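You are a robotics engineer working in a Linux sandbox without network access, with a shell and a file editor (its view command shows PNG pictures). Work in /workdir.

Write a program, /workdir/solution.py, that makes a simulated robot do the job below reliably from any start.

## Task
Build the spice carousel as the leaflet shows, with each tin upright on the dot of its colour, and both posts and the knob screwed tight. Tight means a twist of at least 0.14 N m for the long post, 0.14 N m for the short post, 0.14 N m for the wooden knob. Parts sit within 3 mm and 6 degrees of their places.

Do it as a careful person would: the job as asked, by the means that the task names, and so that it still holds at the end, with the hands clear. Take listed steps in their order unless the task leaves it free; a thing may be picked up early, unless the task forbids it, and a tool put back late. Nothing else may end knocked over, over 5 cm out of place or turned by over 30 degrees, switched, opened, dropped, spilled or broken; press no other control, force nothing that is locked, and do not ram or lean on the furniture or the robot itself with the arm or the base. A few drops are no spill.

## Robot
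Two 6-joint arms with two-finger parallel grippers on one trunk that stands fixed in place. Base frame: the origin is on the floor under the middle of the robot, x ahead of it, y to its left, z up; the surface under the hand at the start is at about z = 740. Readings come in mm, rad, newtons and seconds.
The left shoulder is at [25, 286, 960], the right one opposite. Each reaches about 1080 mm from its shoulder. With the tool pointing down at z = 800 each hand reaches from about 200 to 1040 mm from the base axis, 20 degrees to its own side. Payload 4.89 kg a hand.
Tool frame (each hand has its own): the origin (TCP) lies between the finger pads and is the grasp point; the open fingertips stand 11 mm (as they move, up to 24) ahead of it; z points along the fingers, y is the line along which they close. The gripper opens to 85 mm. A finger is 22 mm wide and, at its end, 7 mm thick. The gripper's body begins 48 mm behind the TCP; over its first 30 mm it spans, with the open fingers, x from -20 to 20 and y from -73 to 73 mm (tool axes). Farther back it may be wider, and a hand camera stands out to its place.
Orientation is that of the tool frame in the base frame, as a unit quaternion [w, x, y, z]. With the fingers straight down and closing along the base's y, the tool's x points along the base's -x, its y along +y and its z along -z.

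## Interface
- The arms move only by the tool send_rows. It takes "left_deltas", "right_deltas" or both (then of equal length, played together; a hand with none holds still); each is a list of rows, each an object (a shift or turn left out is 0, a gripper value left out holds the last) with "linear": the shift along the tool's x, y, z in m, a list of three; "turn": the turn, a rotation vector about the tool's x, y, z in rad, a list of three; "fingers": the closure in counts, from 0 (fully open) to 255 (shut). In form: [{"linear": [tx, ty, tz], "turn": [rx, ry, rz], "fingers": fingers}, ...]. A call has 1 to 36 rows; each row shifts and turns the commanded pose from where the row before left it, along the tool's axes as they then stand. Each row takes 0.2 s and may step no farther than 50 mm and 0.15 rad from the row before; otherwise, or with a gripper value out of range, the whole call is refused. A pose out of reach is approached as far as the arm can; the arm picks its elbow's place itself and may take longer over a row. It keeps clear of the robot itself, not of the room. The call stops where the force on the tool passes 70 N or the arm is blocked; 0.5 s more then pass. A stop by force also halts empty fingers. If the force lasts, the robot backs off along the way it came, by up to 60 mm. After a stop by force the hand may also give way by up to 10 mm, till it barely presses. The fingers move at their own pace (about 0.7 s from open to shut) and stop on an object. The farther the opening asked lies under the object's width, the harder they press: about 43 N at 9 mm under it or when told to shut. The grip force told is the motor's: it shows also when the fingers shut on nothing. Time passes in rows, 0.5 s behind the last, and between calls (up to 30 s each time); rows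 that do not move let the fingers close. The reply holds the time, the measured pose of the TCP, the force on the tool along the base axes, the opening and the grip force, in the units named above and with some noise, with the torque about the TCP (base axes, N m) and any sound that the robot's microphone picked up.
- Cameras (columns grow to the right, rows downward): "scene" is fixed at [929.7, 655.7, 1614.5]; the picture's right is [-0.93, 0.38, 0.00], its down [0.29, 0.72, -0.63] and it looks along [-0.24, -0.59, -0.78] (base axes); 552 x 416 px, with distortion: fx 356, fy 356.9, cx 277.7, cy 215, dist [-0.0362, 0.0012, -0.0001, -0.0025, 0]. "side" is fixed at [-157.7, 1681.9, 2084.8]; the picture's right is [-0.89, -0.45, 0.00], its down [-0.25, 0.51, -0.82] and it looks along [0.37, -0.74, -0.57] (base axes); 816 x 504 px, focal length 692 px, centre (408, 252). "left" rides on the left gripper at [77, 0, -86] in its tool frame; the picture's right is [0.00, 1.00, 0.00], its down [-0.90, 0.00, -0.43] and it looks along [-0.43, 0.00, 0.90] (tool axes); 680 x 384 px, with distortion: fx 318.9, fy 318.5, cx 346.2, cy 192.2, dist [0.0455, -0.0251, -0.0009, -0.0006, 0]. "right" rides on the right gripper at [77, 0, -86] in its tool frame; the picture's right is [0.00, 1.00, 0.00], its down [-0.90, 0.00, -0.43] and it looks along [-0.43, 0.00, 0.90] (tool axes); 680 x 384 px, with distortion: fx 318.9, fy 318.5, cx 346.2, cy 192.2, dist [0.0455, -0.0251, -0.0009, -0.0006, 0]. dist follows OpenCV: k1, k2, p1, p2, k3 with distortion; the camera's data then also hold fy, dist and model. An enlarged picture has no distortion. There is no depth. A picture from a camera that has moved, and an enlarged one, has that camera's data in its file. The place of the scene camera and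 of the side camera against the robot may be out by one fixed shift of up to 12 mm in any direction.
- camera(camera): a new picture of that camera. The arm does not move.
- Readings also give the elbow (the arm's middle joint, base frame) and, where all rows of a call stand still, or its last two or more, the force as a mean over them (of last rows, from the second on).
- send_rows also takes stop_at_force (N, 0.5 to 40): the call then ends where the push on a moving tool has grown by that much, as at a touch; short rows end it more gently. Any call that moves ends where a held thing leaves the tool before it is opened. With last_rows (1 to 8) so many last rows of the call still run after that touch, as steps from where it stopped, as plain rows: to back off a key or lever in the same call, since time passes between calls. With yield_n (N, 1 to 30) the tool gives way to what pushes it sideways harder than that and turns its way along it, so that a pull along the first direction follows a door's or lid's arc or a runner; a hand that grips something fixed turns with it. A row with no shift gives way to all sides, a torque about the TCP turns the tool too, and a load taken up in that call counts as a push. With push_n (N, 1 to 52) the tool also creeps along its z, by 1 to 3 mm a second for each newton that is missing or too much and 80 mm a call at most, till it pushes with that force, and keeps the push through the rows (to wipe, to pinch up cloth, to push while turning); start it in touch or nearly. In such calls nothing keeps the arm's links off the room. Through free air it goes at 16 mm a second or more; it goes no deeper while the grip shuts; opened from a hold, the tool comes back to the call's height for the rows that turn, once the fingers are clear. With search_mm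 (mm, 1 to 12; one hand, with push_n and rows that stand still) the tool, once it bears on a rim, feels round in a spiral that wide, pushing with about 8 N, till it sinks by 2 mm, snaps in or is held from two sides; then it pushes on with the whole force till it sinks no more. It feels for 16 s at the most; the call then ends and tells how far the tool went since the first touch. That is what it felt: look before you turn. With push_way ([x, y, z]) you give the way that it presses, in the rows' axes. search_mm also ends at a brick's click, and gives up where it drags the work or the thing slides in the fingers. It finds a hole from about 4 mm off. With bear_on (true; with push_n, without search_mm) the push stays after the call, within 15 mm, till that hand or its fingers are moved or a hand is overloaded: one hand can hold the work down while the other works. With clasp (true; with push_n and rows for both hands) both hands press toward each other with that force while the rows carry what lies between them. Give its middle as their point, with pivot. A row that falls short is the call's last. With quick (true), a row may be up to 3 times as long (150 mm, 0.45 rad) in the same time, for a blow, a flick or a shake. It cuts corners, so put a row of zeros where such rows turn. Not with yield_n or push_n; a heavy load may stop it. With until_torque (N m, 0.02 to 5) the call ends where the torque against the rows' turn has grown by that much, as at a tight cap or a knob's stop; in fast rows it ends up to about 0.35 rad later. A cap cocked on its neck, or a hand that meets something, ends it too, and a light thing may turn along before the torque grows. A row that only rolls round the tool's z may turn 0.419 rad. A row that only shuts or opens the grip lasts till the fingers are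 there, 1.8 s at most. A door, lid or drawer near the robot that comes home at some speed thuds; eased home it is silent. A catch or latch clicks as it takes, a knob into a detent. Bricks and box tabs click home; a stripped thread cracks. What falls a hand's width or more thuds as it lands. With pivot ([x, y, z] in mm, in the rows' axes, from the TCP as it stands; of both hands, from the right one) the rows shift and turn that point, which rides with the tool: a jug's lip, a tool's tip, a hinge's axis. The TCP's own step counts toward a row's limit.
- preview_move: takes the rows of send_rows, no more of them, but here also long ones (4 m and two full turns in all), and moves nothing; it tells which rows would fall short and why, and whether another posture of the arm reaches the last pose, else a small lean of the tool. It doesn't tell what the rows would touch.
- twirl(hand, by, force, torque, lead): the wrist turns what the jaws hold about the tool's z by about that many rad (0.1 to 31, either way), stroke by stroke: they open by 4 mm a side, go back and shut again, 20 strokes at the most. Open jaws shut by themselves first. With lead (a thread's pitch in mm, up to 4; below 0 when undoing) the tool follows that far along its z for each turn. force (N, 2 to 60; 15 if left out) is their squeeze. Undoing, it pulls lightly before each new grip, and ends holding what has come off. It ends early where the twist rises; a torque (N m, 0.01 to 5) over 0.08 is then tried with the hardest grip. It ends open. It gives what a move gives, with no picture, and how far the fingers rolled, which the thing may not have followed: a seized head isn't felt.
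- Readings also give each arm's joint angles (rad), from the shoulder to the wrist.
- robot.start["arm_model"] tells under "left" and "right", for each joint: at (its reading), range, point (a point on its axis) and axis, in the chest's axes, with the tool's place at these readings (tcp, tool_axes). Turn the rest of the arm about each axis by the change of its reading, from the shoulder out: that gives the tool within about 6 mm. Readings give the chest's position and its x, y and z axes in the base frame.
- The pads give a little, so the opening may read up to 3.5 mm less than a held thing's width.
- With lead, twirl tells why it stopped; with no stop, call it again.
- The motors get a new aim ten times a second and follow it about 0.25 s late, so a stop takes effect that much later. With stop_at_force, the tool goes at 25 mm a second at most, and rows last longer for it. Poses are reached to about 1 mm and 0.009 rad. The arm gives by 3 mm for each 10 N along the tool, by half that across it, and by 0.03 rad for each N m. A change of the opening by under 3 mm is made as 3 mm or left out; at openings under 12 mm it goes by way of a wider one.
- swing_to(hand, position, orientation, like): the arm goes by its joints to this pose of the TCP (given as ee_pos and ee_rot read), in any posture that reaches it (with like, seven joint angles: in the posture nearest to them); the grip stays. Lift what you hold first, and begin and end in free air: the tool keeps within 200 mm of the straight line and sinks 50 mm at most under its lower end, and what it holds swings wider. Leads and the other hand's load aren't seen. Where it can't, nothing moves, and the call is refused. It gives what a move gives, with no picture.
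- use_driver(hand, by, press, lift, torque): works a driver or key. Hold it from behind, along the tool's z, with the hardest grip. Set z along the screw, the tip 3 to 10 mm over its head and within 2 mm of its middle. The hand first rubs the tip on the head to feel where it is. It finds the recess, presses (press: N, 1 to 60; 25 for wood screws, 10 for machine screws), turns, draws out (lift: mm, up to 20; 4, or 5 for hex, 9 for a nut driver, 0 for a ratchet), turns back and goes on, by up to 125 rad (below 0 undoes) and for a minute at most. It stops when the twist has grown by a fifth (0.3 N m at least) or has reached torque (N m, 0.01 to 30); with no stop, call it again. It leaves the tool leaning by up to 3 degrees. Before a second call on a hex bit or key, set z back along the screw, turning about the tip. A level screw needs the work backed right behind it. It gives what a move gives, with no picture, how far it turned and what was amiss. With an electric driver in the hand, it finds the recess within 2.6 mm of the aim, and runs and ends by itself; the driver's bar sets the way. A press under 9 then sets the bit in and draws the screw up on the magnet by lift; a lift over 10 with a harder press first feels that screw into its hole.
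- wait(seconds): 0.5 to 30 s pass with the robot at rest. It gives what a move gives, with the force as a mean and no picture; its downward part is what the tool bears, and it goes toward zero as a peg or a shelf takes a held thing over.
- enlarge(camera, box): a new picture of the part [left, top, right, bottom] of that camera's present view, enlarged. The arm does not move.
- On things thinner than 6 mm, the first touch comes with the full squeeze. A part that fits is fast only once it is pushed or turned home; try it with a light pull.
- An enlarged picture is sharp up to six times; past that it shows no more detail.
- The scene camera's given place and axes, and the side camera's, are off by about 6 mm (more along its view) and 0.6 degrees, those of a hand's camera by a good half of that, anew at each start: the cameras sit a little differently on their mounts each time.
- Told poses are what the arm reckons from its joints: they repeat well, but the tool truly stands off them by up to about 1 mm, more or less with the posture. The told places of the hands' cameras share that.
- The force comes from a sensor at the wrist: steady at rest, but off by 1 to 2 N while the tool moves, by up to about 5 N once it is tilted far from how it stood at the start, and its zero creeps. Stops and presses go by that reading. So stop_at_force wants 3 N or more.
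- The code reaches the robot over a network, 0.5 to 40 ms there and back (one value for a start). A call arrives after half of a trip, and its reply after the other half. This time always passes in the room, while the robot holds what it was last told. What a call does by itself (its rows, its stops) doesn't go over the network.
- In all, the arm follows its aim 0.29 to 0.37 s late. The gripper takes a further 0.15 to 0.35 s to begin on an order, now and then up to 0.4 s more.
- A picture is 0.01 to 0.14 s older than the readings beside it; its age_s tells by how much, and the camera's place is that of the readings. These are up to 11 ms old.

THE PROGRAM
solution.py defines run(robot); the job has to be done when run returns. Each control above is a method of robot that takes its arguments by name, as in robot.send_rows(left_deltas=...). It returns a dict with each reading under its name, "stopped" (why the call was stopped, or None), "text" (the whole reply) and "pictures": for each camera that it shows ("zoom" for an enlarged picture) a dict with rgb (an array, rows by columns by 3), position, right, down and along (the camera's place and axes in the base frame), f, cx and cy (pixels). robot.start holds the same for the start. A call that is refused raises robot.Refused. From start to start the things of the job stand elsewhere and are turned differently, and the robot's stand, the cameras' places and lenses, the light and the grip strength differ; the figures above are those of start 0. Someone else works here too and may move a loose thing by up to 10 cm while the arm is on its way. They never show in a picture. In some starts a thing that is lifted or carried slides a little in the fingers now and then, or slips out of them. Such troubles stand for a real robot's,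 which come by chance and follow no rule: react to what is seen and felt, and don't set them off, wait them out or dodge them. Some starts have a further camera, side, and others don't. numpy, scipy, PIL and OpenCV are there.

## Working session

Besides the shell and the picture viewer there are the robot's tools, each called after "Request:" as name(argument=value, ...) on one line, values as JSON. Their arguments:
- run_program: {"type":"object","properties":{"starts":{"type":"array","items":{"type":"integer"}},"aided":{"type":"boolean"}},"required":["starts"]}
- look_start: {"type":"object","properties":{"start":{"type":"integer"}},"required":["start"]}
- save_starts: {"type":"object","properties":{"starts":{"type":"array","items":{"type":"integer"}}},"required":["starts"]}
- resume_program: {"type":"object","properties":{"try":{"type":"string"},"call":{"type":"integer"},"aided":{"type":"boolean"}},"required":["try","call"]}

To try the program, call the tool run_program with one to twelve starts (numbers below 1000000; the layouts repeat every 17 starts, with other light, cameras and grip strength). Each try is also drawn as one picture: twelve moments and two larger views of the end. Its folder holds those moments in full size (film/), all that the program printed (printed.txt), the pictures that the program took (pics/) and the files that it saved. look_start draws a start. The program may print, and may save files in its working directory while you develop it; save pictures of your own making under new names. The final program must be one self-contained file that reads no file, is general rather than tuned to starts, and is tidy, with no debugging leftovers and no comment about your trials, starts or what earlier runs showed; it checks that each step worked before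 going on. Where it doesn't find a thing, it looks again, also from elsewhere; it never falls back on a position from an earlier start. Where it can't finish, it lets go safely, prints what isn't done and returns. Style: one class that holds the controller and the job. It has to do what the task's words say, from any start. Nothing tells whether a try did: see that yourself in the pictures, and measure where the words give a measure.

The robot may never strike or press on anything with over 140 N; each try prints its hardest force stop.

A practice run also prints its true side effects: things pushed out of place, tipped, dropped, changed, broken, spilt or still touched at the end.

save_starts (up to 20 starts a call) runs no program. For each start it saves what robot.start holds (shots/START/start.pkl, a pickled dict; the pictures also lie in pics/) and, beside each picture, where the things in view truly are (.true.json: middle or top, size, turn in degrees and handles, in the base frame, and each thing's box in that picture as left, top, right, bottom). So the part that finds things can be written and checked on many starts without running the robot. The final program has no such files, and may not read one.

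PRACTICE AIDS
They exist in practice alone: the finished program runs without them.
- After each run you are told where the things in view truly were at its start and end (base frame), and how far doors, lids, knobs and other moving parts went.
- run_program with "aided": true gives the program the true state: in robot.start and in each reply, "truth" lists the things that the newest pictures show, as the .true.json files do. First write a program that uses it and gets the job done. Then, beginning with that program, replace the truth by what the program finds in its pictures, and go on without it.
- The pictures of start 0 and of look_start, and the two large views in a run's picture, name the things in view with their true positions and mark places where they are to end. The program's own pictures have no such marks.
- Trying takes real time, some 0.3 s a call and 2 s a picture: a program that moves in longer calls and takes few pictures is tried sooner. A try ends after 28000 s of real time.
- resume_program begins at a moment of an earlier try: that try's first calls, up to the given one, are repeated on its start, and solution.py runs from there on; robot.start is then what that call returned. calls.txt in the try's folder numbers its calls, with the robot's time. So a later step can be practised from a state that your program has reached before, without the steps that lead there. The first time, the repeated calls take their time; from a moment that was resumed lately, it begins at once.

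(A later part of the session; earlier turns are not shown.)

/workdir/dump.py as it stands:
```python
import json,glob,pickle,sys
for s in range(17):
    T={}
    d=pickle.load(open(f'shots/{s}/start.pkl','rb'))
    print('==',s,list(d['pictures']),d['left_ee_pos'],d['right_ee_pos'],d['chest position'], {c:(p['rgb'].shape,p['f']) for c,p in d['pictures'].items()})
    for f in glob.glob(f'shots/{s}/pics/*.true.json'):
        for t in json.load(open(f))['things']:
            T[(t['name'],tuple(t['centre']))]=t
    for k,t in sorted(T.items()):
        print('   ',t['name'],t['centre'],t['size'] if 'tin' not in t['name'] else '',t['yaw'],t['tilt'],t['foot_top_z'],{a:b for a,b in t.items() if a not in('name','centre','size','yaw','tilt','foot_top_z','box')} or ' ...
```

View /workdir/m1.png

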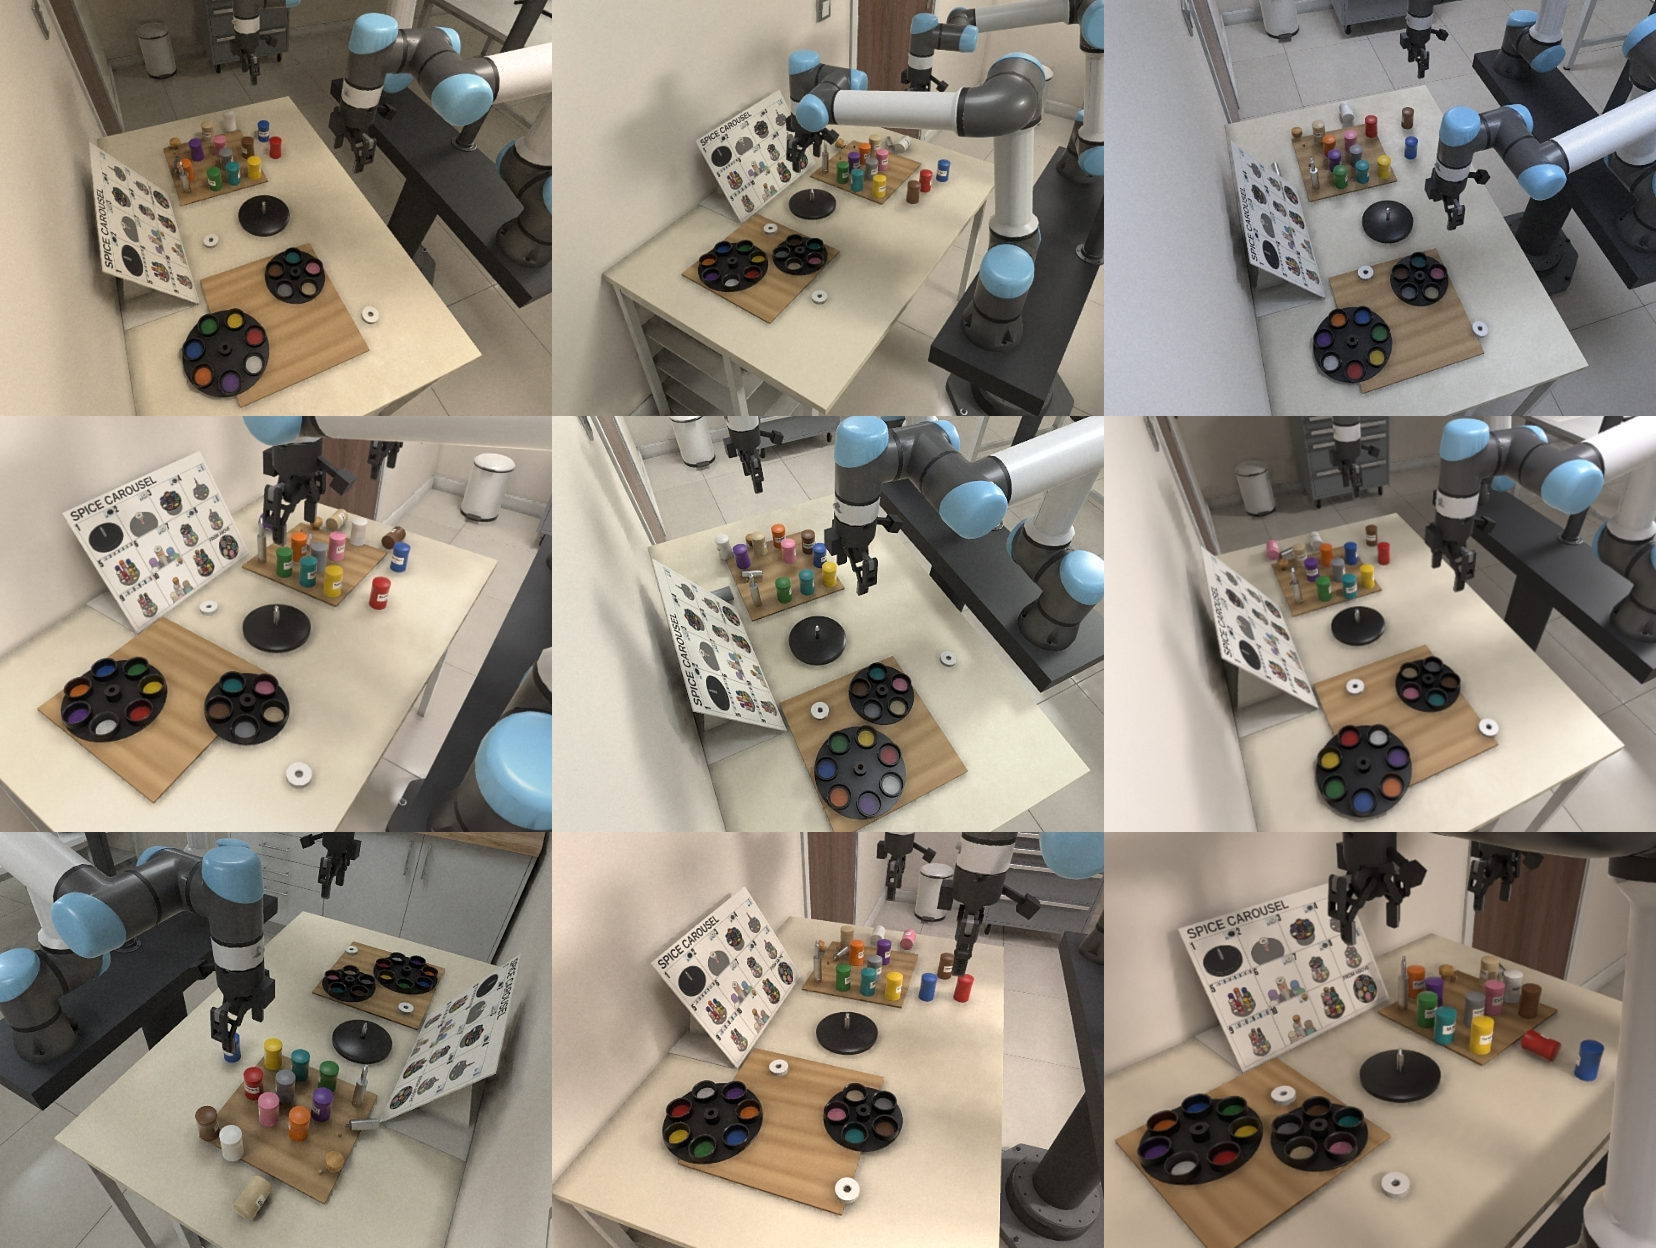

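View /workdir/m2.png

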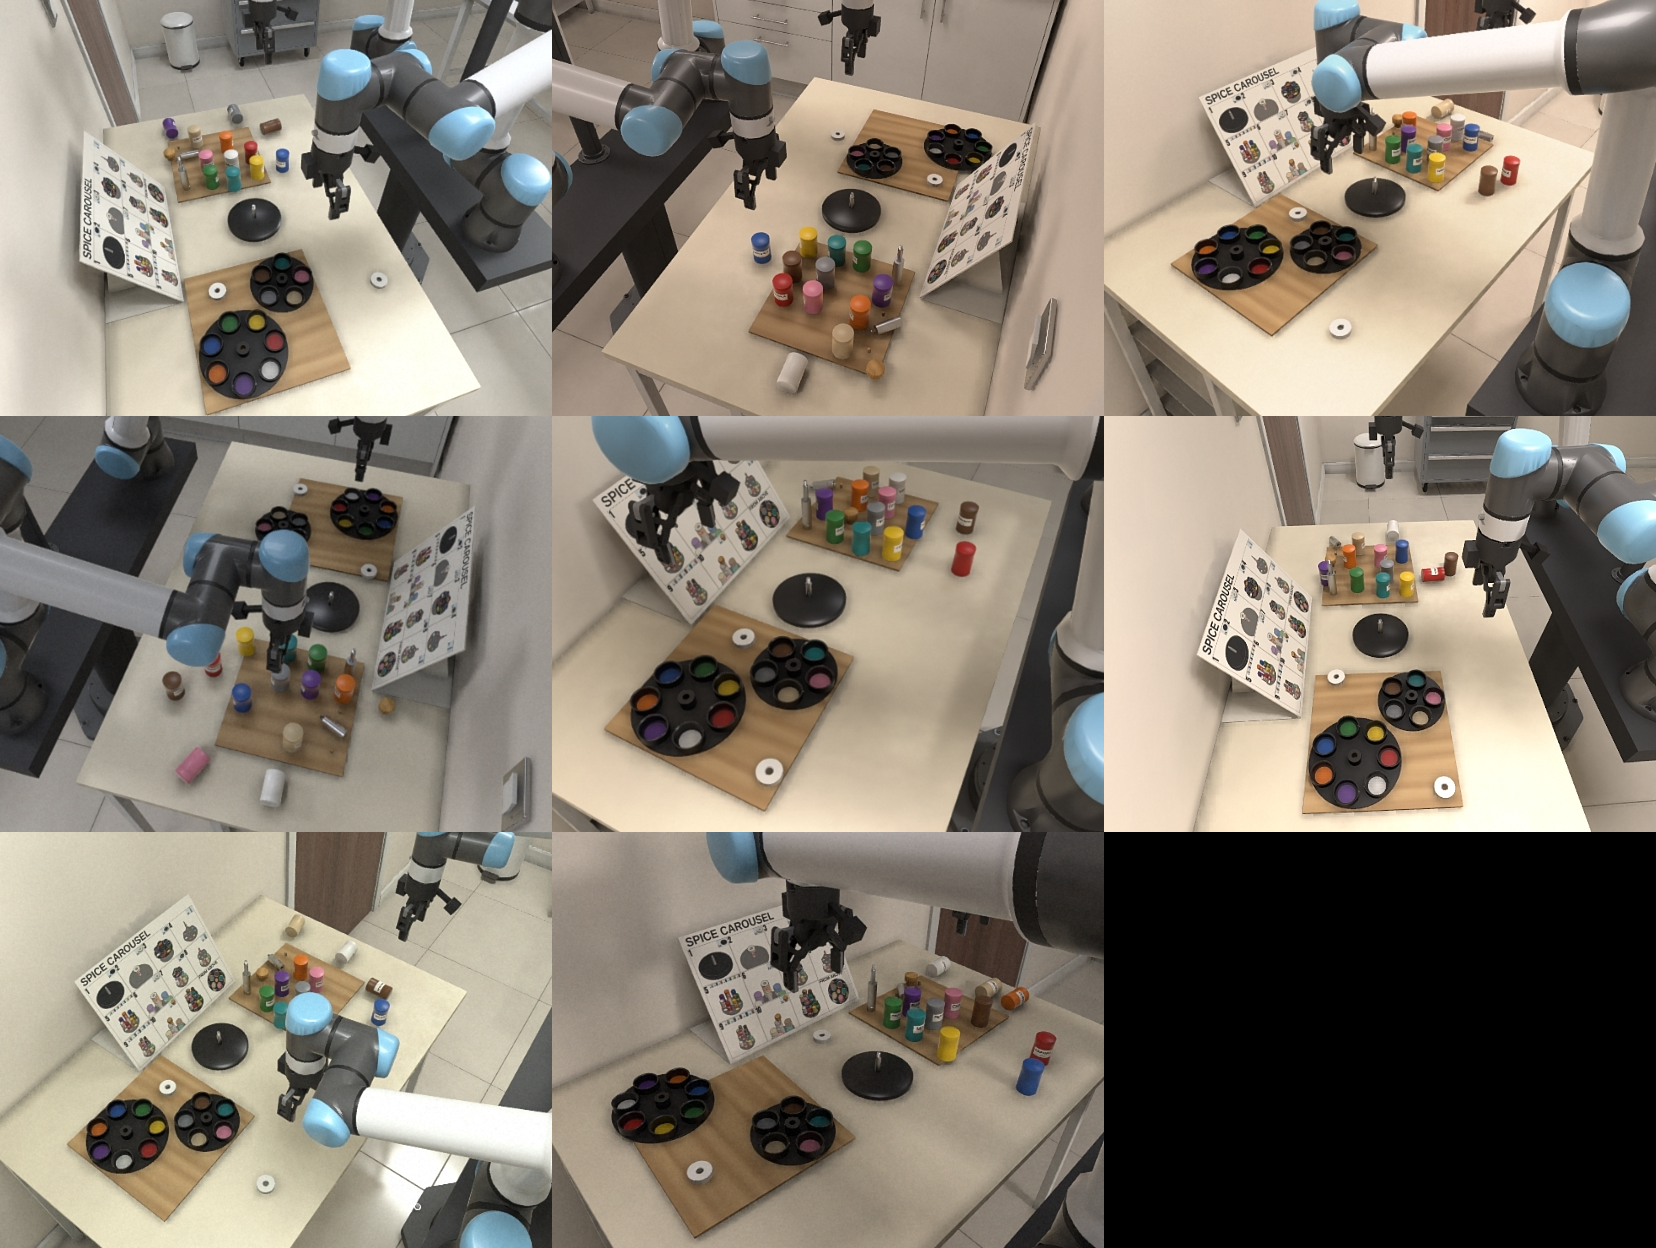

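```bash
cd /workdir; python3 dump.py > alltruth.txt; grep -E "==|foot|carrier|ring" alltruth.txt | sed -n 46,200p | cut -c1-120; grep "tin" alltruth.txt | awk '$8!=0' | cut -c1-90
cat > solution.py <<'E'
import numpy as np, cv2, pickle
from scipy.spatial.transform import Rotation as Rot

def pose(r,h):
    q=r[h+'_ee_rot']
    return np.array(r[h+'_ee_pos'],float), Rot.from_quat([q[1],q[2],q[3],q[0]]).as_matrix()
DOWN=np.diag([-1.,1,-1])
class C:
    def __init__(s,robot):
        s.robot=robot; s.r=robot.start
    def go(s,h,p,R,f=None):
        p0,R0=pose(s.r,h)
        p=np.array(p,float)
        rv=Rot.from_matrix(R0.T@R).as_rotvec()
        n=int(max(np.linalg.norm(p-p0)/40,np.linalg.norm(rv)/0.12))+1
        rows=[];Rc=R0
        for i in range(n):
            rows.append(dict(linear=list(Rc.T@(p-p0)/n/1000),turn=list(rv/n)))
            Rc=Rc@Rot.from_rotvec(rv/n).as_matrix()
        s.r=s.robot.send_rows(**{h+'_deltas':rows})
        print(s.r['text'], list(s.r['pictures']))
def run(robot):
    c=C(robot)
    Ry=lambda a:Rot.from_euler('y',a,degrees=True).as_matrix()
    c.go('left',[700,130,1000],Ry(-35)@DOWN)
    robot.camera(camera='left')
    r=robot.enlarge(camera='left',box=[140,40,540,300])
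    print(r['text'],{k:v for k,v in r['pictures']['zoom'].items() if k!='rgb'},r['pictures']['zoom']['rgb'].shape)
    c.go('left',[700,300,950],DOWN)
    robot.camera(camera='left')
    c.go('right',[800,-250,950],DOWN)
    robot.camera(camera='right')
    robot.enlarge(camera='right',box=[140,40,540,300])
E
```

```text
== 9 ['scene', 'right', 'left', 'side'] [556.8, 378.1, 1044.8] [537.1, -159.8, 1087.0] [-0.0, 0.1, 960.0] {'scene': ((41
    bearing ring [401.0, 448.0, 746.0] [44.0, 44.0, 12.0] -40.0 0 [740.0, 752.0] 
    bearing ring [814.0, 361.0, 755.0] [44.0, 44.0, 12.0] -104.0 0 [749.0, 761.0] 
    carousel foot [663.0, 153.0, 775.0] [160.0, 160.0, 69.0] 155.0 0 [740.0, 809.0] 
    large carrier [786.0, 528.0, 762.0] [206.0, 206.0, 26.0] -90.0 0 [749.0, 775.0] 
== 10 ['scene', 'right', 'left', 'side'] [594.4, 278.1, 1090.7] [567.0, -195.4, 1056.5] [-0.0, 0.2, 960.1] {'scene': ((4
    bearing ring [503.0, 410.0, 746.0] [44.0, 44.0, 12.0] -1.0 0 [740.0, 752.0] 
    bearing ring [838.0, 305.0, 755.0] [44.0, 44.0, 12.0] -90.0 0 [749.0, 761.0] 
    carousel foot [656.0, 112.0, 775.0] [160.0, 160.0, 69.0] -3.0 0 [740.0, 809.0] 
    large carrier [868.0, 480.0, 762.0] [206.0, 206.0, 26.0] 0.0 0 [749.0, 775.0] 
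== 11 ['scene', 'right', 'left', 'side'] [577.7, 379.6, 1027.2] [566.7, -176.1, 1079.1] [0.0, -0.1, 959.9] {'scene': ((4
    bearing ring [464.0, 533.0, 746.0] [44.0, 44.0, 12.0] 151.0 0 [740.0, 752.0] 
    bearing ring [784.0, 332.0, 755.0] [44.0, 44.0, 12.0] 28.0 0 [749.0, 761.0] 
    carousel foot [686.0, 147.0, 775.0] [160.0, 160.0, 69.0] 83.0 0 [740.0, 809.0] 
    large carrier [783.0, 525.0, 762.0] [206.0, 206.0, 26.0] -90.0 0 [749.0, 775.0] 
== 12 ['scene', 'right', 'left', 'side'] [712.2, 319.8, 1021.7] [648.0, -256.9, 1034.0] [-0.0, 0.1, 960.1] {'scene': ((4
    bearing ring [528.0, 474.0, 755.0] [44.0, 44.0, 12.0] 54.0 0 [749.0, 761.0] 
    bearing ring [786.0, 209.0, 755.0] [44.0, 44.0, 12.0] -64.0 0 [749.0, 761.0] 
    carousel foot [703.0, 69.0, 775.0] [160.0, 160.0, 69.0] 87.0 0 [740.0, 809.0] 
    large carrier [736.0, 428.0, 762.0] [206.0, 206.0, 26.0] -90.0 0 [749.0, 775.0] 
== 13 ['scene', 'right', 'left', 'side'] [656.7, 399.9, 1080.3] [646.7, -186.5, 1070.2] [0.0, -0.0, 960.0] {'scene': ((4
    bearing ring [486.0, 529.0, 755.0] [44.0, 44.0, 12.0] 145.0 0 [749.0, 761.0] 
    bearing ring [679.0, 305.0, 755.0] [44.0, 44.0, 12.0] 105.0 0 [749.0, 761.0] 
    carousel foot [616.0, 142.0, 775.0] [160.0, 160.0, 69.0] -85.0 0 [740.0, 809.0] 
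    large carrier [686.0, 478.0, 762.0] [206.0, 206.0, 26.0] -90.0 0 [749.0, 775.0] 
== 14 ['scene', 'right', 'left', 'side'] [499.1, 322.3, 1051.5] [654.0, -222.2, 1060.7] [-0.1, -0.0, 960.1] {'scene': ((
    bearing ring [583.0, 587.0, 755.0] [44.0, 44.0, 12.0] 74.0 0 [749.0, 761.0] 
    bearing ring [818.0, 296.0, 755.0] [44.0, 44.0, 12.0] -90.0 0 [749.0, 761.0] 
    carousel foot [697.0, 149.0, 775.0] [160.0, 160.0, 69.0] 154.0 0 [740.0, 809.0] 
    large carrier [770.0, 515.0, 762.0] [206.0, 206.0, 26.0] -91.0 0 [749.0, 775.0] 
== 15 ['scene', 'right', 'left', 'side'] [509.3, 370.3, 1001.3] [541.6, -143.2, 1096.3] [0.2, -0.1, 960.0] {'scene': ((4
    bearing ring [530.0, 478.0, 746.0] [44.0, 44.0, 12.0] 51.0 0 [740.0, 752.0] 
    bearing ring [897.0, 417.0, 755.0] [44.0, 44.0, 12.0] -79.0 0 [749.0, 761.0] 
    carousel foot [878.0, 224.0, 775.0] [160.0, 160.0, 69.0] 18.0 0 [740.0, 809.0] 
    large carrier [886.0, 578.0, 762.0] [206.0, 206.0, 26.0] -90.0 0 [749.0, 775.0] 
== 16 ['scene', 'right', 'left', 'side'] [565.2, 250.3, 1082.3] [602.4, -253.6, 1011.1] [-0.2, -0.2, 959.9] {'scene': ((
    bearing ring [614.0, 485.0, 755.0] [44.0, 44.0, 12.0] 170.0 0 [749.0, 761.0] 
    bearing ring [788.0, 45.0, 746.0] [44.0, 44.0, 12.0] 97.0 0 [740.0, 752.0] 
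    carousel foot [595.0, 50.0, 775.0] [160.0, 160.0, 69.0] 52.0 0 [740.0, 809.0] 
    large carrier [819.0, 452.0, 762.0] [206.0, 206.0, 26.0] -167.0 0 [749.0, 775.0] 
    white spice tin [656.0, -456.0, 779.0]  -56.0 13 [738.0, 820.0] 
    white spice tin [684.0, -290.0, 762.0]  -175.0 90 [732.0, 792.0] 
    white spice tin [751.0, -395.0, 762.0]  -3.0 90 [732.0, 792.0] 
    beige spice tin [725.0, -336.0, 762.0]  -178.0 90 [736.0, 789.0] 
    brown spice tin [535.0, -340.0, 762.0]  176.0 90 [732.0, 792.0] 
    purple spice tin [881.0, -202.0, 762.0]  94.0 90 [737.0, 787.0] 
    grey spice tin [831.0, -95.0, 762.0]  90.0 90 [737.0, 787.0] 
    pink spice tin [899.0, -446.0, 762.0]  169.0 90 [737.0, 787.0] 
    white spice tin [738.0, -436.0, 762.0]  176.0 90 [737.0, 787.0] 
    beige spice tin [700.0, -492.0, 762.0]  -2.0 90 [737.0, 787.0] 
    pink spice tin [670.0, -394.0, 762.0]  180.0 90 [731.0, 794.0] 
    white spice tin [775.0, -390.0, 762.0]  5.0 90 [737.0, 787.0] 
    red spice tin [414.0, -253.0, 762.0]  89.0 90 [732.0, 792.0] 
    brown spice tin [499.0, -239.0, 762.0]  -80.0 90 [737.0, 787.0] 
    grey spice tin [607.0, -354.0, 762.0]  -177.0 90 [737.0, 787.0] 
    purple spice tin [852.0, -337.0, 762.0]  5.0 90 [737.0, 787.0] 
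    white spice tin [709.0, -392.0, 762.0]  3.0 90 [737.0, 787.0] 
    beige spice tin [804.0, -350.0, 762.0]  -5.0 90 [731.0, 793.0] 
    pink spice tin [494.0, -443.0, 762.0]  -24.0 90 [732.0, 792.0] 
    white spice tin [680.0, -447.0, 762.0]  3.0 90 [733.0, 792.0] 
    yellow spice tin [524.0, -116.0, 784.0]  134.0 2 [748.0, 820.0] 
    red spice tin [514.0, -87.0, 762.0]  94.0 90 [737.0, 787.0] 
    white spice tin [627.0, -351.0, 762.0]  -5.0 90 [731.0, 793.0] 
    beige spice tin [986.0, -302.0, 762.0]  12.0 90 [737.0, 787.0] 
    brown spice tin [618.0, -216.0, 762.0]  89.0 90 [737.0, 787.0] 
    white spice tin [781.0, -295.0, 762.0]  1.0 90 [731.0, 793.0] 
    beige spice tin [628.0, -438.0, 762.0]  178.0 90 [731.0, 794.0] 
    orange spice tin [551.0, -448.0, 762.0]  177.0 90 [732.0, 792.0] 
    white spice tin [806.0, -439.0, 762.0]  -176.0 90 [737.0, 787.0] 
```

Request:
run_program(starts=[0], aided=true)

```text
start 0: the program ran to its end; ended at 6 s after 8 calls; force stops 0; side effects: none; picture: runs/002_start0/film.png
truly, at the start (base frame, mm): carousel foot middle [690.0, 4.0, 775.0], turned -131.0 degrees; bearing ring middle [870.0, 39.0, 746.0], turned -153.0 degrees; red spice tin middle [549.0, -250.0, 775.0], turned 27.0 degrees; yellow spice tin middle [658.0, -169.0, 784.0], turned -90.0 degrees; green spice tin middle [796.0, -167.0, 784.0], turned 110.0 degrees; blue spice tin middle [555.0, -354.0, 775.0], turned 165.0 degrees; orange spice tin middle [874.0, -240.0, 784.0], turned 128.0 degrees; purple spice tin middle [816.0, -330.0, 784.0], turned 6.0 degrees; white spice tin middle [656.0, -456.0, 779.0], turned -56.0 degrees; large carrier middle [924.0, 364.0, 762.0], turned -86.0 degrees; bearing ring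 middle [554.0, 415.0, 746.0], turned 172.0 degrees; pink spice tin middle [732.0, -317.0, 784.0], turned -90.0 degrees; teal spice tin middle [732.0, -169.0, 784.0], turned -90.0 degrees; brown spice tin middle [644.0, -275.0, 784.0], turned 91.0 degrees; grey spice tin middle [732.0, -243.0, 784.0], turned -90.0 degrees; beige spice tin middle [751.0, -414.0, 784.0], turned 129.0 degrees
truly, at the end (base frame, mm): carousel foot middle [690.0, 4.0, 775.0], turned -131.0 degrees; bearing ring middle [870.0, 39.0, 746.0], turned -153.0 degrees; red spice tin middle [549.0, -250.0, 775.0], turned 27.0 degrees; yellow spice tin middle [658.0, -169.0, 784.0], turned -90.0 degrees; green spice tin middle [796.0, -167.0, 784.0], turned 110.0 degrees; blue spice tin middle [555.0, -354.0, 775.0], turned 165.0 degrees; orange spice tin middle [874.0, -240.0, 784.0], turned 128.0 degrees; purple spice tin middle [816.0, -330.0, 784.0], turned 6.0 degrees; white spice tin middle [656.0, -456.0, 779.0], turned -56.0 degrees; large carrier middle [924.0, 364.0, 762.0], turned -86.0 degrees; bearing ring middle [554.0, 415.0, 746.0], turned 172.0 degrees; pink spice tin middle [732.0, -317.0, 784.0], turned -90.0 degrees; teal spice tin middle [732.0, -169.0, 784.0], turned -90.0 degrees; brown spice tin middle [644.0, -275.0, 784.0], turned 91.0 degrees; grey spice tin middle [732.0, -243.0, 784.0], turned -90.0 degrees; beige spice tin middle [751.0, -414.0, 784.0], turned 129.0 degrees
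0.001, 0.954, 0.0]
left_ft_force: [-0.7, 0.3, -1.0]
left_torque: [-0.08, -0.15, 0.01]
left_width: 85.0
left_grip_force: 0.1
left_joint angles: [0.291, 0.363, 0.0, 1.784, 2.735, 1.737, 0.244]
left_elbow: [203.0, 370.1, 1356.9]
right_ee_pos: [593.8, -374.4, 998.3]
right_ee_rot: [0.0, 0.0, 1.0, -0.001]
right_ft_force: [-0.7, 0.0, -0.5]
right_torque: [-0.01, -0.1, 0.0]
right_width: 85.0
right_grip_force: 0.1
right_joint angles: [-0.168, 0.124, 0.0, 1.815, 1.941, 1.571, -0.168]
right_elbow: [112.9, -421.9, 1382.1]
left joints allow a turn about the tool's z of: [3.142, -2.793]
chest position: [-0.1, -0.1, 960.1]
chest axes: [[1.0, -0.0001, 0.0], [0.0001, 1.0, 0.0], [0.0, 0.0, 1.0]] []
1.49 times; it has an f, cx and cy of its own {'position': array([ 585.9,  129. , 1027.1]), 'right': array([-0.0044,  1.    , -0.0015]), 'down': array([0.4942, 0.0035, 0.8693]), 'along': array([ 0.8693,  0.0031, -0.4942]), 'f': 475.0, 'cx': 348.6, 'cy': 224.6, 'age_s': 0.024} (385, 680, 3)
t: 3.7
left_ee_pos: [700.4, 300.0, 949.9]
left_ee_rot: [0.003, 0.002, 1.0, -0.003]
left_ft_force: [-0.5, -0.6, 0.2]
left_torque: [0.07, -0.08, 0.0]
left_width: 85.0
left_grip_force: 0.1
left_joint angles: [-0.024, 0.428, 0.0, 1.552, 1.984, 1.566, -0.028]
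left_elbow: [235.9, 417.0, 1347.1]
right_ee_pos: [593.8, -374.5, 998.3]
right_ee_rot: [0.0, 0.0, 1.0, 0.0]
right_ft_force: [0.1, -0.2, 0.1]
right_torque: [0.02, 0.0, -0.01]
right_width: 85.0
right_grip_force: 0.1
right_joint angles: [-0.168, 0.124, 0.0, 1.815, 1.941, 1.571, -0.168]
right_elbow: [112.9, -421.9, 1382.1]
left joints allow a turn about the tool's z of: [2.967, -2.967]
chest position: [-0.2, -0.2, 960.1]
chest axes: [[1.0, 0.0, 0.0001], [0.0, 1.0, 0.0001], [-0.0001, -0.0001, 1.0]] []
t: 5.7
left_ee_pos: [700.6, 300.0, 949.7]
left_ee_rot: [-0.001, 0.002, 1.0, 0.001]
left_ft_force: [-0.4, 0.2, 0.3]
left_torque: [-0.02, -0.06, 0.01]
left_width: 85.0
left_grip_force: 0.2
left_joint angles: [-0.021, 0.431, 0.0, 1.545, 1.974, 1.573, -0.024]
left_elbow: [238.0, 417.1, 1346.0]
right_ee_pos: [799.9, -249.4, 950.4]
right_ee_rot: [-0.001, 0.0, 1.0, -0.001]
right_ft_force: [0.0, 0.6, -0.7]
right_torque: [-0.08, -0.01, -0.02]
right_width: 85.0
right_grip_force: 0.1
right_joint angles: [0.049, 0.682, 0.0, 1.138, 1.819, 1.573, 0.049]
right_elbow: [328.0, -399.9, 1290.1]
right joints allow a turn about the tool's z of: [2.967, -2.967]
chest position: [-0.1, 0.0, 960.1]
chest axes: [[1.0, 0.0001, 0.0], [-0.0001, 1.0, -0.0001], [0.0, 0.0001, 1.0]] []
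```

```bash
cd /workdir; ls -R runs/002_start0; cat runs/002_start0/calls.txt; head -20 runs/002_start0/printed.txt
```

```text
runs/002_start0:
calls.txt
film
film.png
pics
printed.txt
solution.py

runs/002_start0/film:
00_0s.png
01_0s.png
02_0s.png
03_6s.png
04_6s.png
05_6s.png
06_6s.png
07_6s.png
08_6s.png
09_6s.png
10_6s.png
11_6s.png

runs/002_start0/pics:
000_left.json
000_left.png
000_right.json
000_right.png
000_scene.json
000_scene.png
000_side.json
000_side.png
002_left.json
002_left.png
003_zoom.json
003_zoom.png
005_left.json
005_left.png
008_right.json
008_right.png
009_zoom.json
009_zoom.png
1 1.9 s send_rows
2 1.9 s camera
3 1.9 s enlarge
4 3.7 s send_rows
5 3.7 s camera
6 5.7 s send_rows
7 5.7 s camera
8 5.7 s enlarge
t: 1.9
left_ee_pos: [699.3, 130.0, 1000.7]
left_ee_rot: [0.3, -0.001, 0.954, 0.0]
left_ft_force: [-0.7, 0.3, -1.0]
left_torque: [-0.08, -0.15, 0.01]
left_width: 85.0
left_grip_force: 0.1
left_joint angles: [0.291, 0.363, 0.0, 1.784, 2.735, 1.737, 0.244]
left_elbow: [203.0, 370.1, 1356.9]
right_ee_pos: [593.8, -374.4, 998.3]
right_ee_rot: [0.0, 0.0, 1.0, -0.001]
right_ft_force: [-0.7, 0.0, -0.5]
right_torque: [-0.01, -0.1, 0.0]
right_width: 85.0
right_grip_force: 0.1
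right_joint angles: [-0.168, 0.124, 0.0, 1.815, 1.941, 1.571, -0.168]
right_elbow: [112.9, -421.9, 1382.1]
left joints allow a turn about the tool's z of: [3.142, -2.793]
chest position: [-0.1, -0.1, 960.1]
chest axes: [[1.0, -0.0001, 0.0], [0.0001, 1.0, 0.0], [0.0, 0.0, 1.0]] []
```

View /workdir/runs/002_start0/pics/003_zoom.png

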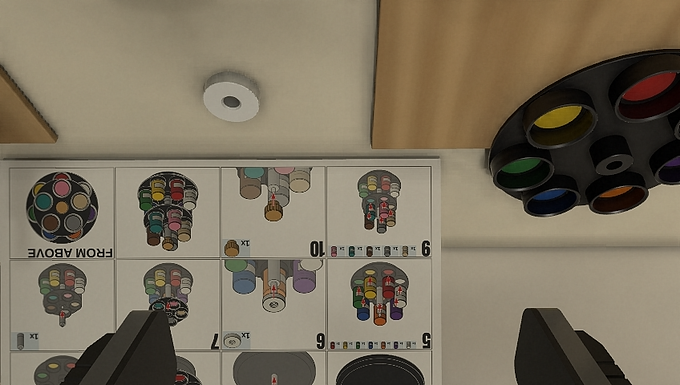

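View /workdir/runs/002_start0/pics/005_left.png

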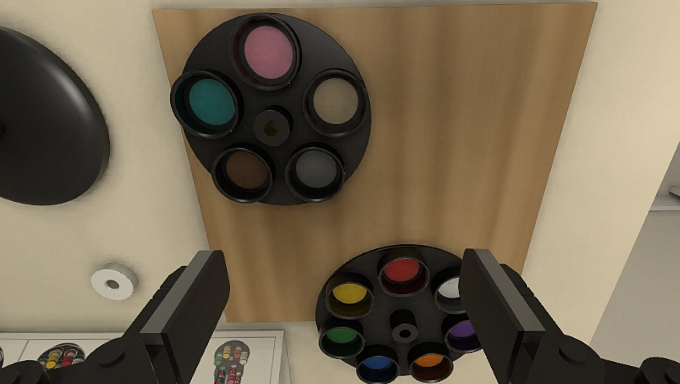

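View /workdir/runs/002_start0/pics/008_right.png

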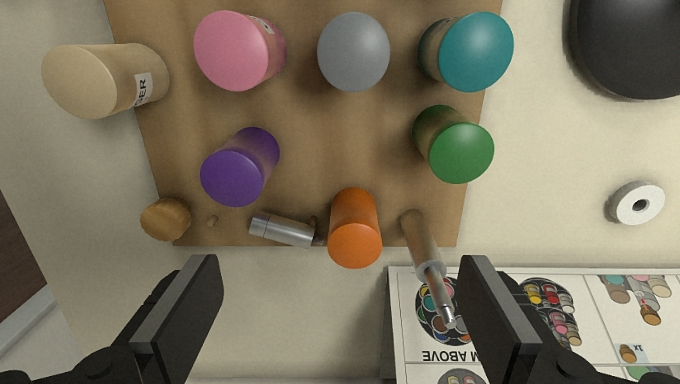

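```bash
cd /workdir; cat > lib0.py <<'E'
import numpy as np, cv2, pickle
from scipy.spatial.transform import Rotation as Rot

def pose(r,h):
    q=r[h+'_ee_rot']
    return np.array(r[h+'_ee_pos'],float), Rot.from_quat([q[1],q[2],q[3],q[0]]).as_matrix()
DOWN=np.diag([-1.,1,-1])
Ry=lambda a:Rot.from_euler('y',a,degrees=True).as_matrix()
Rz=lambda a:Rot.from_euler('z',a,degrees=True).as_matrix()
Rx=lambda a:Rot.from_euler('x',a,degrees=True).as_matrix()
def proj(p,X):
    d=np.array(X,float)-p['position']
    x,y=d@p['right']/(d@p['along']),d@p['down']/(d@p['along'])
    return p['cx']+p['f']*x,p['cy']+p['f']*y
class C:
    def __init__(s,robot):
        s.robot=robot; s.r=robot.start
    def go(s,h,p,R,f=None,**k):
        p0,R0=pose(s.r,h)
        p=np.array(p,float)
        rv=Rot.from_matrix(R0.T@R).as_rotvec()
        n=int(max(np.linalg.norm(p-p0)/40,np.linalg.norm(rv)/0.12))+1
        rows=[];Rc=R0
        for i in range(n):
            rows.append(dict(linear=list(Rc.T@(p-p0)/n/1000),turn=list(rv/n)))
            if f is not None: rows[-1]['fingers']=f
            Rc=Rc@Rot.from_rotvec(rv/n).as_matrix()
        s.r=s.robot.send_rows(**{h+'_deltas':rows},**k)
        print(s.r['stopped'],s.r[h+'_ee_pos'],s.r[h+'_ft_force'],s.r[h+'_width'])
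    def zoom(s,h,X,w):
        p=s.robot.camera(camera=h)['pictures'][h]
        for x in X:
            u,v=proj(p,x)
            try: s.robot.enlarge(camera=h,box=[int(u-w/2),int(v-w*.28),int(u+w/2),int(v+w*.28)])
            except Exception as e: print(e)
E
cat lib0.py > solution.py; cat >> solution.py <<'E'
def run(robot):
    c=C(robot)
    c.go('left',[800,40,1090],Ry(-45)@DOWN)
    robot.camera(camera='left')
    for b in [[150,0,550,226],[200,20,360,110],[340,20,500,110],[200,90,360,180],[340,90,500,180],[200,160,360,250],[340,160,500,250]]:
        robot.enlarge(camera='left',box=b)
    c.go('left',[600,300,1090],DOWN)
    c.go('right',[760,-250,950],Ry(-20)@DOWN)
    c.zoom('right',[[880,-170,800],[880,-320,760],[880,-400,760]],200)
    c.zoom('right',[[690,4,790],[816,-330,790]],150)
E
```

```text
(no output)
```

Request:
run_program(starts=[0])

```text
start 0: the program ran to its end; ended at 7 s after 18 calls; force stops 0; side effects: none; picture: runs/003_start0/film.png
truly, at the start (base frame, mm): carousel foot middle [690.0, 4.0, 775.0], turned -131.0 degrees; bearing ring middle [870.0, 39.0, 746.0], turned -153.0 degrees; red spice tin middle [549.0, -250.0, 775.0], turned 27.0 degrees; yellow spice tin middle [658.0, -169.0, 784.0], turned -90.0 degrees; green spice tin middle [796.0, -167.0, 784.0], turned 110.0 degrees; blue spice tin middle [555.0, -354.0, 775.0], turned 165.0 degrees; orange spice tin middle [874.0, -240.0, 784.0], turned 128.0 degrees; purple spice tin middle [816.0, -330.0, 784.0], turned 6.0 degrees; white spice tin middle [656.0, -456.0, 779.0], turned -56.0 degrees; large carrier middle [924.0, 364.0, 762.0], turned -86.0 degrees; bearing ring middle [554.0, 415.0, 746.0], turned 172.0 degrees; pink spice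 tin middle [732.0, -317.0, 784.0], turned -90.0 degrees; teal spice tin middle [732.0, -169.0, 784.0], turned -90.0 degrees; brown spice tin middle [644.0, -275.0, 784.0], turned 91.0 degrees; grey spice tin middle [732.0, -243.0, 784.0], turned -90.0 degrees; beige spice tin middle [751.0, -414.0, 784.0], turned 129.0 degrees
truly, at the end (base frame, mm): carousel foot middle [690.0, 4.0, 775.0], turned -131.0 degrees; bearing ring middle [870.0, 39.0, 746.0], turned -153.0 degrees; red spice tin middle [549.0, -250.0, 775.0], turned 27.0 degrees; yellow spice tin middle [658.0, -169.0, 784.0], turned -90.0 degrees; green spice tin middle [796.0, -167.0, 784.0], turned 110.0 degrees; blue spice tin middle [555.0, -354.0, 775.0], turned 165.0 degrees; orange spice tin middle [874.0, -240.0, 784.0], turned 128.0 degrees; purple spice tin middle [816.0, -330.0, 784.0], turned 6.0 degrees; white spice tin middle [656.0, -456.0, 779.0], turned -56.0 degrees; large carrier middle [924.0, 364.0, 762.0], turned -86.0 degrees; bearing ring middle [554.0, 415.0, 746.0], turned 172.0 degrees; pink spice tin middle [732.0, -317.0, 784.0], turned -90.0 degrees; teal spice tin middle [732.0, -169.0, 784.0], turned -90.0 degrees; brown spice tin middle [644.0, -275.0, 784.0], turned 91.0 degrees; grey spice tin middle [732.0, -243.0, 784.0], turned -90.0 degrees; beige spice tin middle [751.0, -414.0, 784.0], turned 129.0 degrees
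None [799.4, 39.9, 1089.5] [-1.0, 0.6, -2.4] 85.0
None [601.4, 300.6, 1090.4] [0.2, -0.2, 0.1] 85.0
None [759.9, -249.8, 950.2] [0.1, 0.2, 0.2] 85.0
743 is not a number from 0 to 680
```

```bash
cd /workdir; ls runs/003_start0/pics/*.png; cat > mont.py <<'E'
import cv2,sys,numpy as np
# mont.py out cols rot(0/1) scale files...
out,cols,rot,sc=sys.argv[1],int(sys.argv[2]),int(sys.argv[3]),float(sys.argv[4])
ims=[]
for f in sys.argv[5:]:
    im=cv2.imread(f)
    if rot: im=im[::-1,::-1].copy()
    if not ims: W,H=int(im.shape[1]*sc),int(im.shape[0]*sc)
    k=min(W/im.shape[1],H/im.shape[0])
    im=cv2.resize(im,None,fx=k,fy=k,interpolation=cv2.INTER_AREA if k<1 else cv2.INTER_CUBIC)[:H,:W]
    o=np.zeros((H,W,3),np.uint8); o[:im.shape[0],:im.shape[1]]=im
    cv2.putText(o,f.split('/')[-1][:-4],(3,14),0,0.45,(0,255,255),1)
    ims.append(o)
while len(ims)%cols: ims.append(ims[0]*0)
cv2.imwrite(out,np.vstack([np.hstack(ims[i:i+cols]) for i in range(0,len(ims),cols)]))
E
python3 mont.py m1.png 2 1 1 runs/003_start0/pics/00[2-9]*.png;  python3 mont.py m2.png 2 1 1 runs/003_start0/pics/01[3-9]*.png runs/003_start0/pics/02*.png
```

```text
runs/003_start0/pics/000_left.png
runs/003_start0/pics/000_right.png
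runs/003_start0/pics/000_scene.png
runs/003_start0/pics/000_side.png
runs/003_start0/pics/002_left.png
runs/003_start0/pics/003_zoom.png
runs/003_start0/pics/004_zoom.png
runs/003_start0/pics/005_zoom.png
runs/003_start0/pics/006_zoom.png
runs/003_start0/pics/007_zoom.png
runs/003_start0/pics/008_zoom.png
runs/003_start0/pics/009_zoom.png
runs/003_start0/pics/013_right.png
runs/003_start0/pics/014_zoom.png
runs/003_start0/pics/015_zoom.png
runs/003_start0/pics/016_zoom.png
runs/003_start0/pics/017_right.png
runs/003_start0/pics/018_zoom.png[ WARN:0@0.067] global loadsave.cpp:275 findDecoder imread_('runs/003_start0/pics/02*.png'): can't open/read file: check file path/integrity
Traceback (most recent call last):
  File "/workdir/mont.py", line 7, in <module>
    if rot: im=im[::-1,::-1].copy()
               ~~^^^^^^^^^^^
TypeError: 'NoneType' object is not subscriptable
```

View /workdir/m1.png

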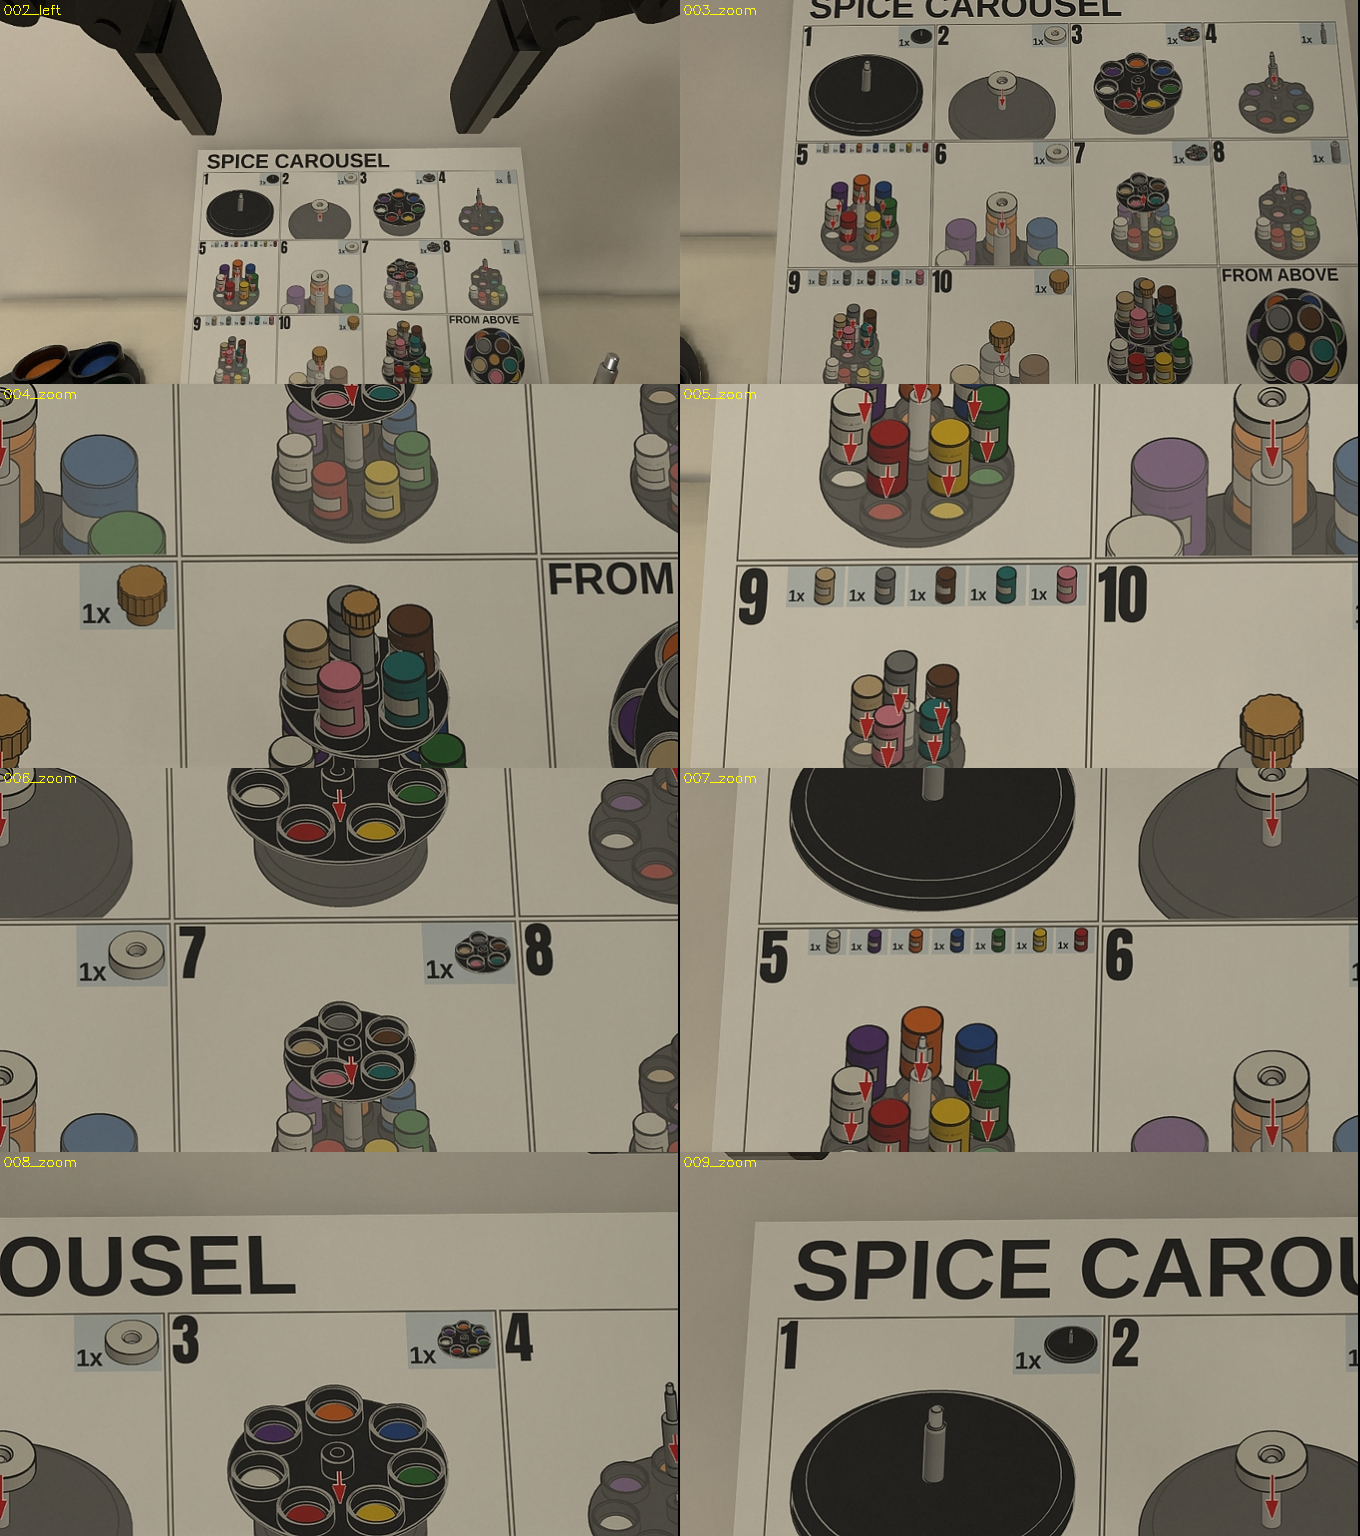

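```bash
cd /workdir; python3 mont.py m2.png 2 1 1 runs/003_start0/pics/01[4568]*.png
```

```text
(no output)
```

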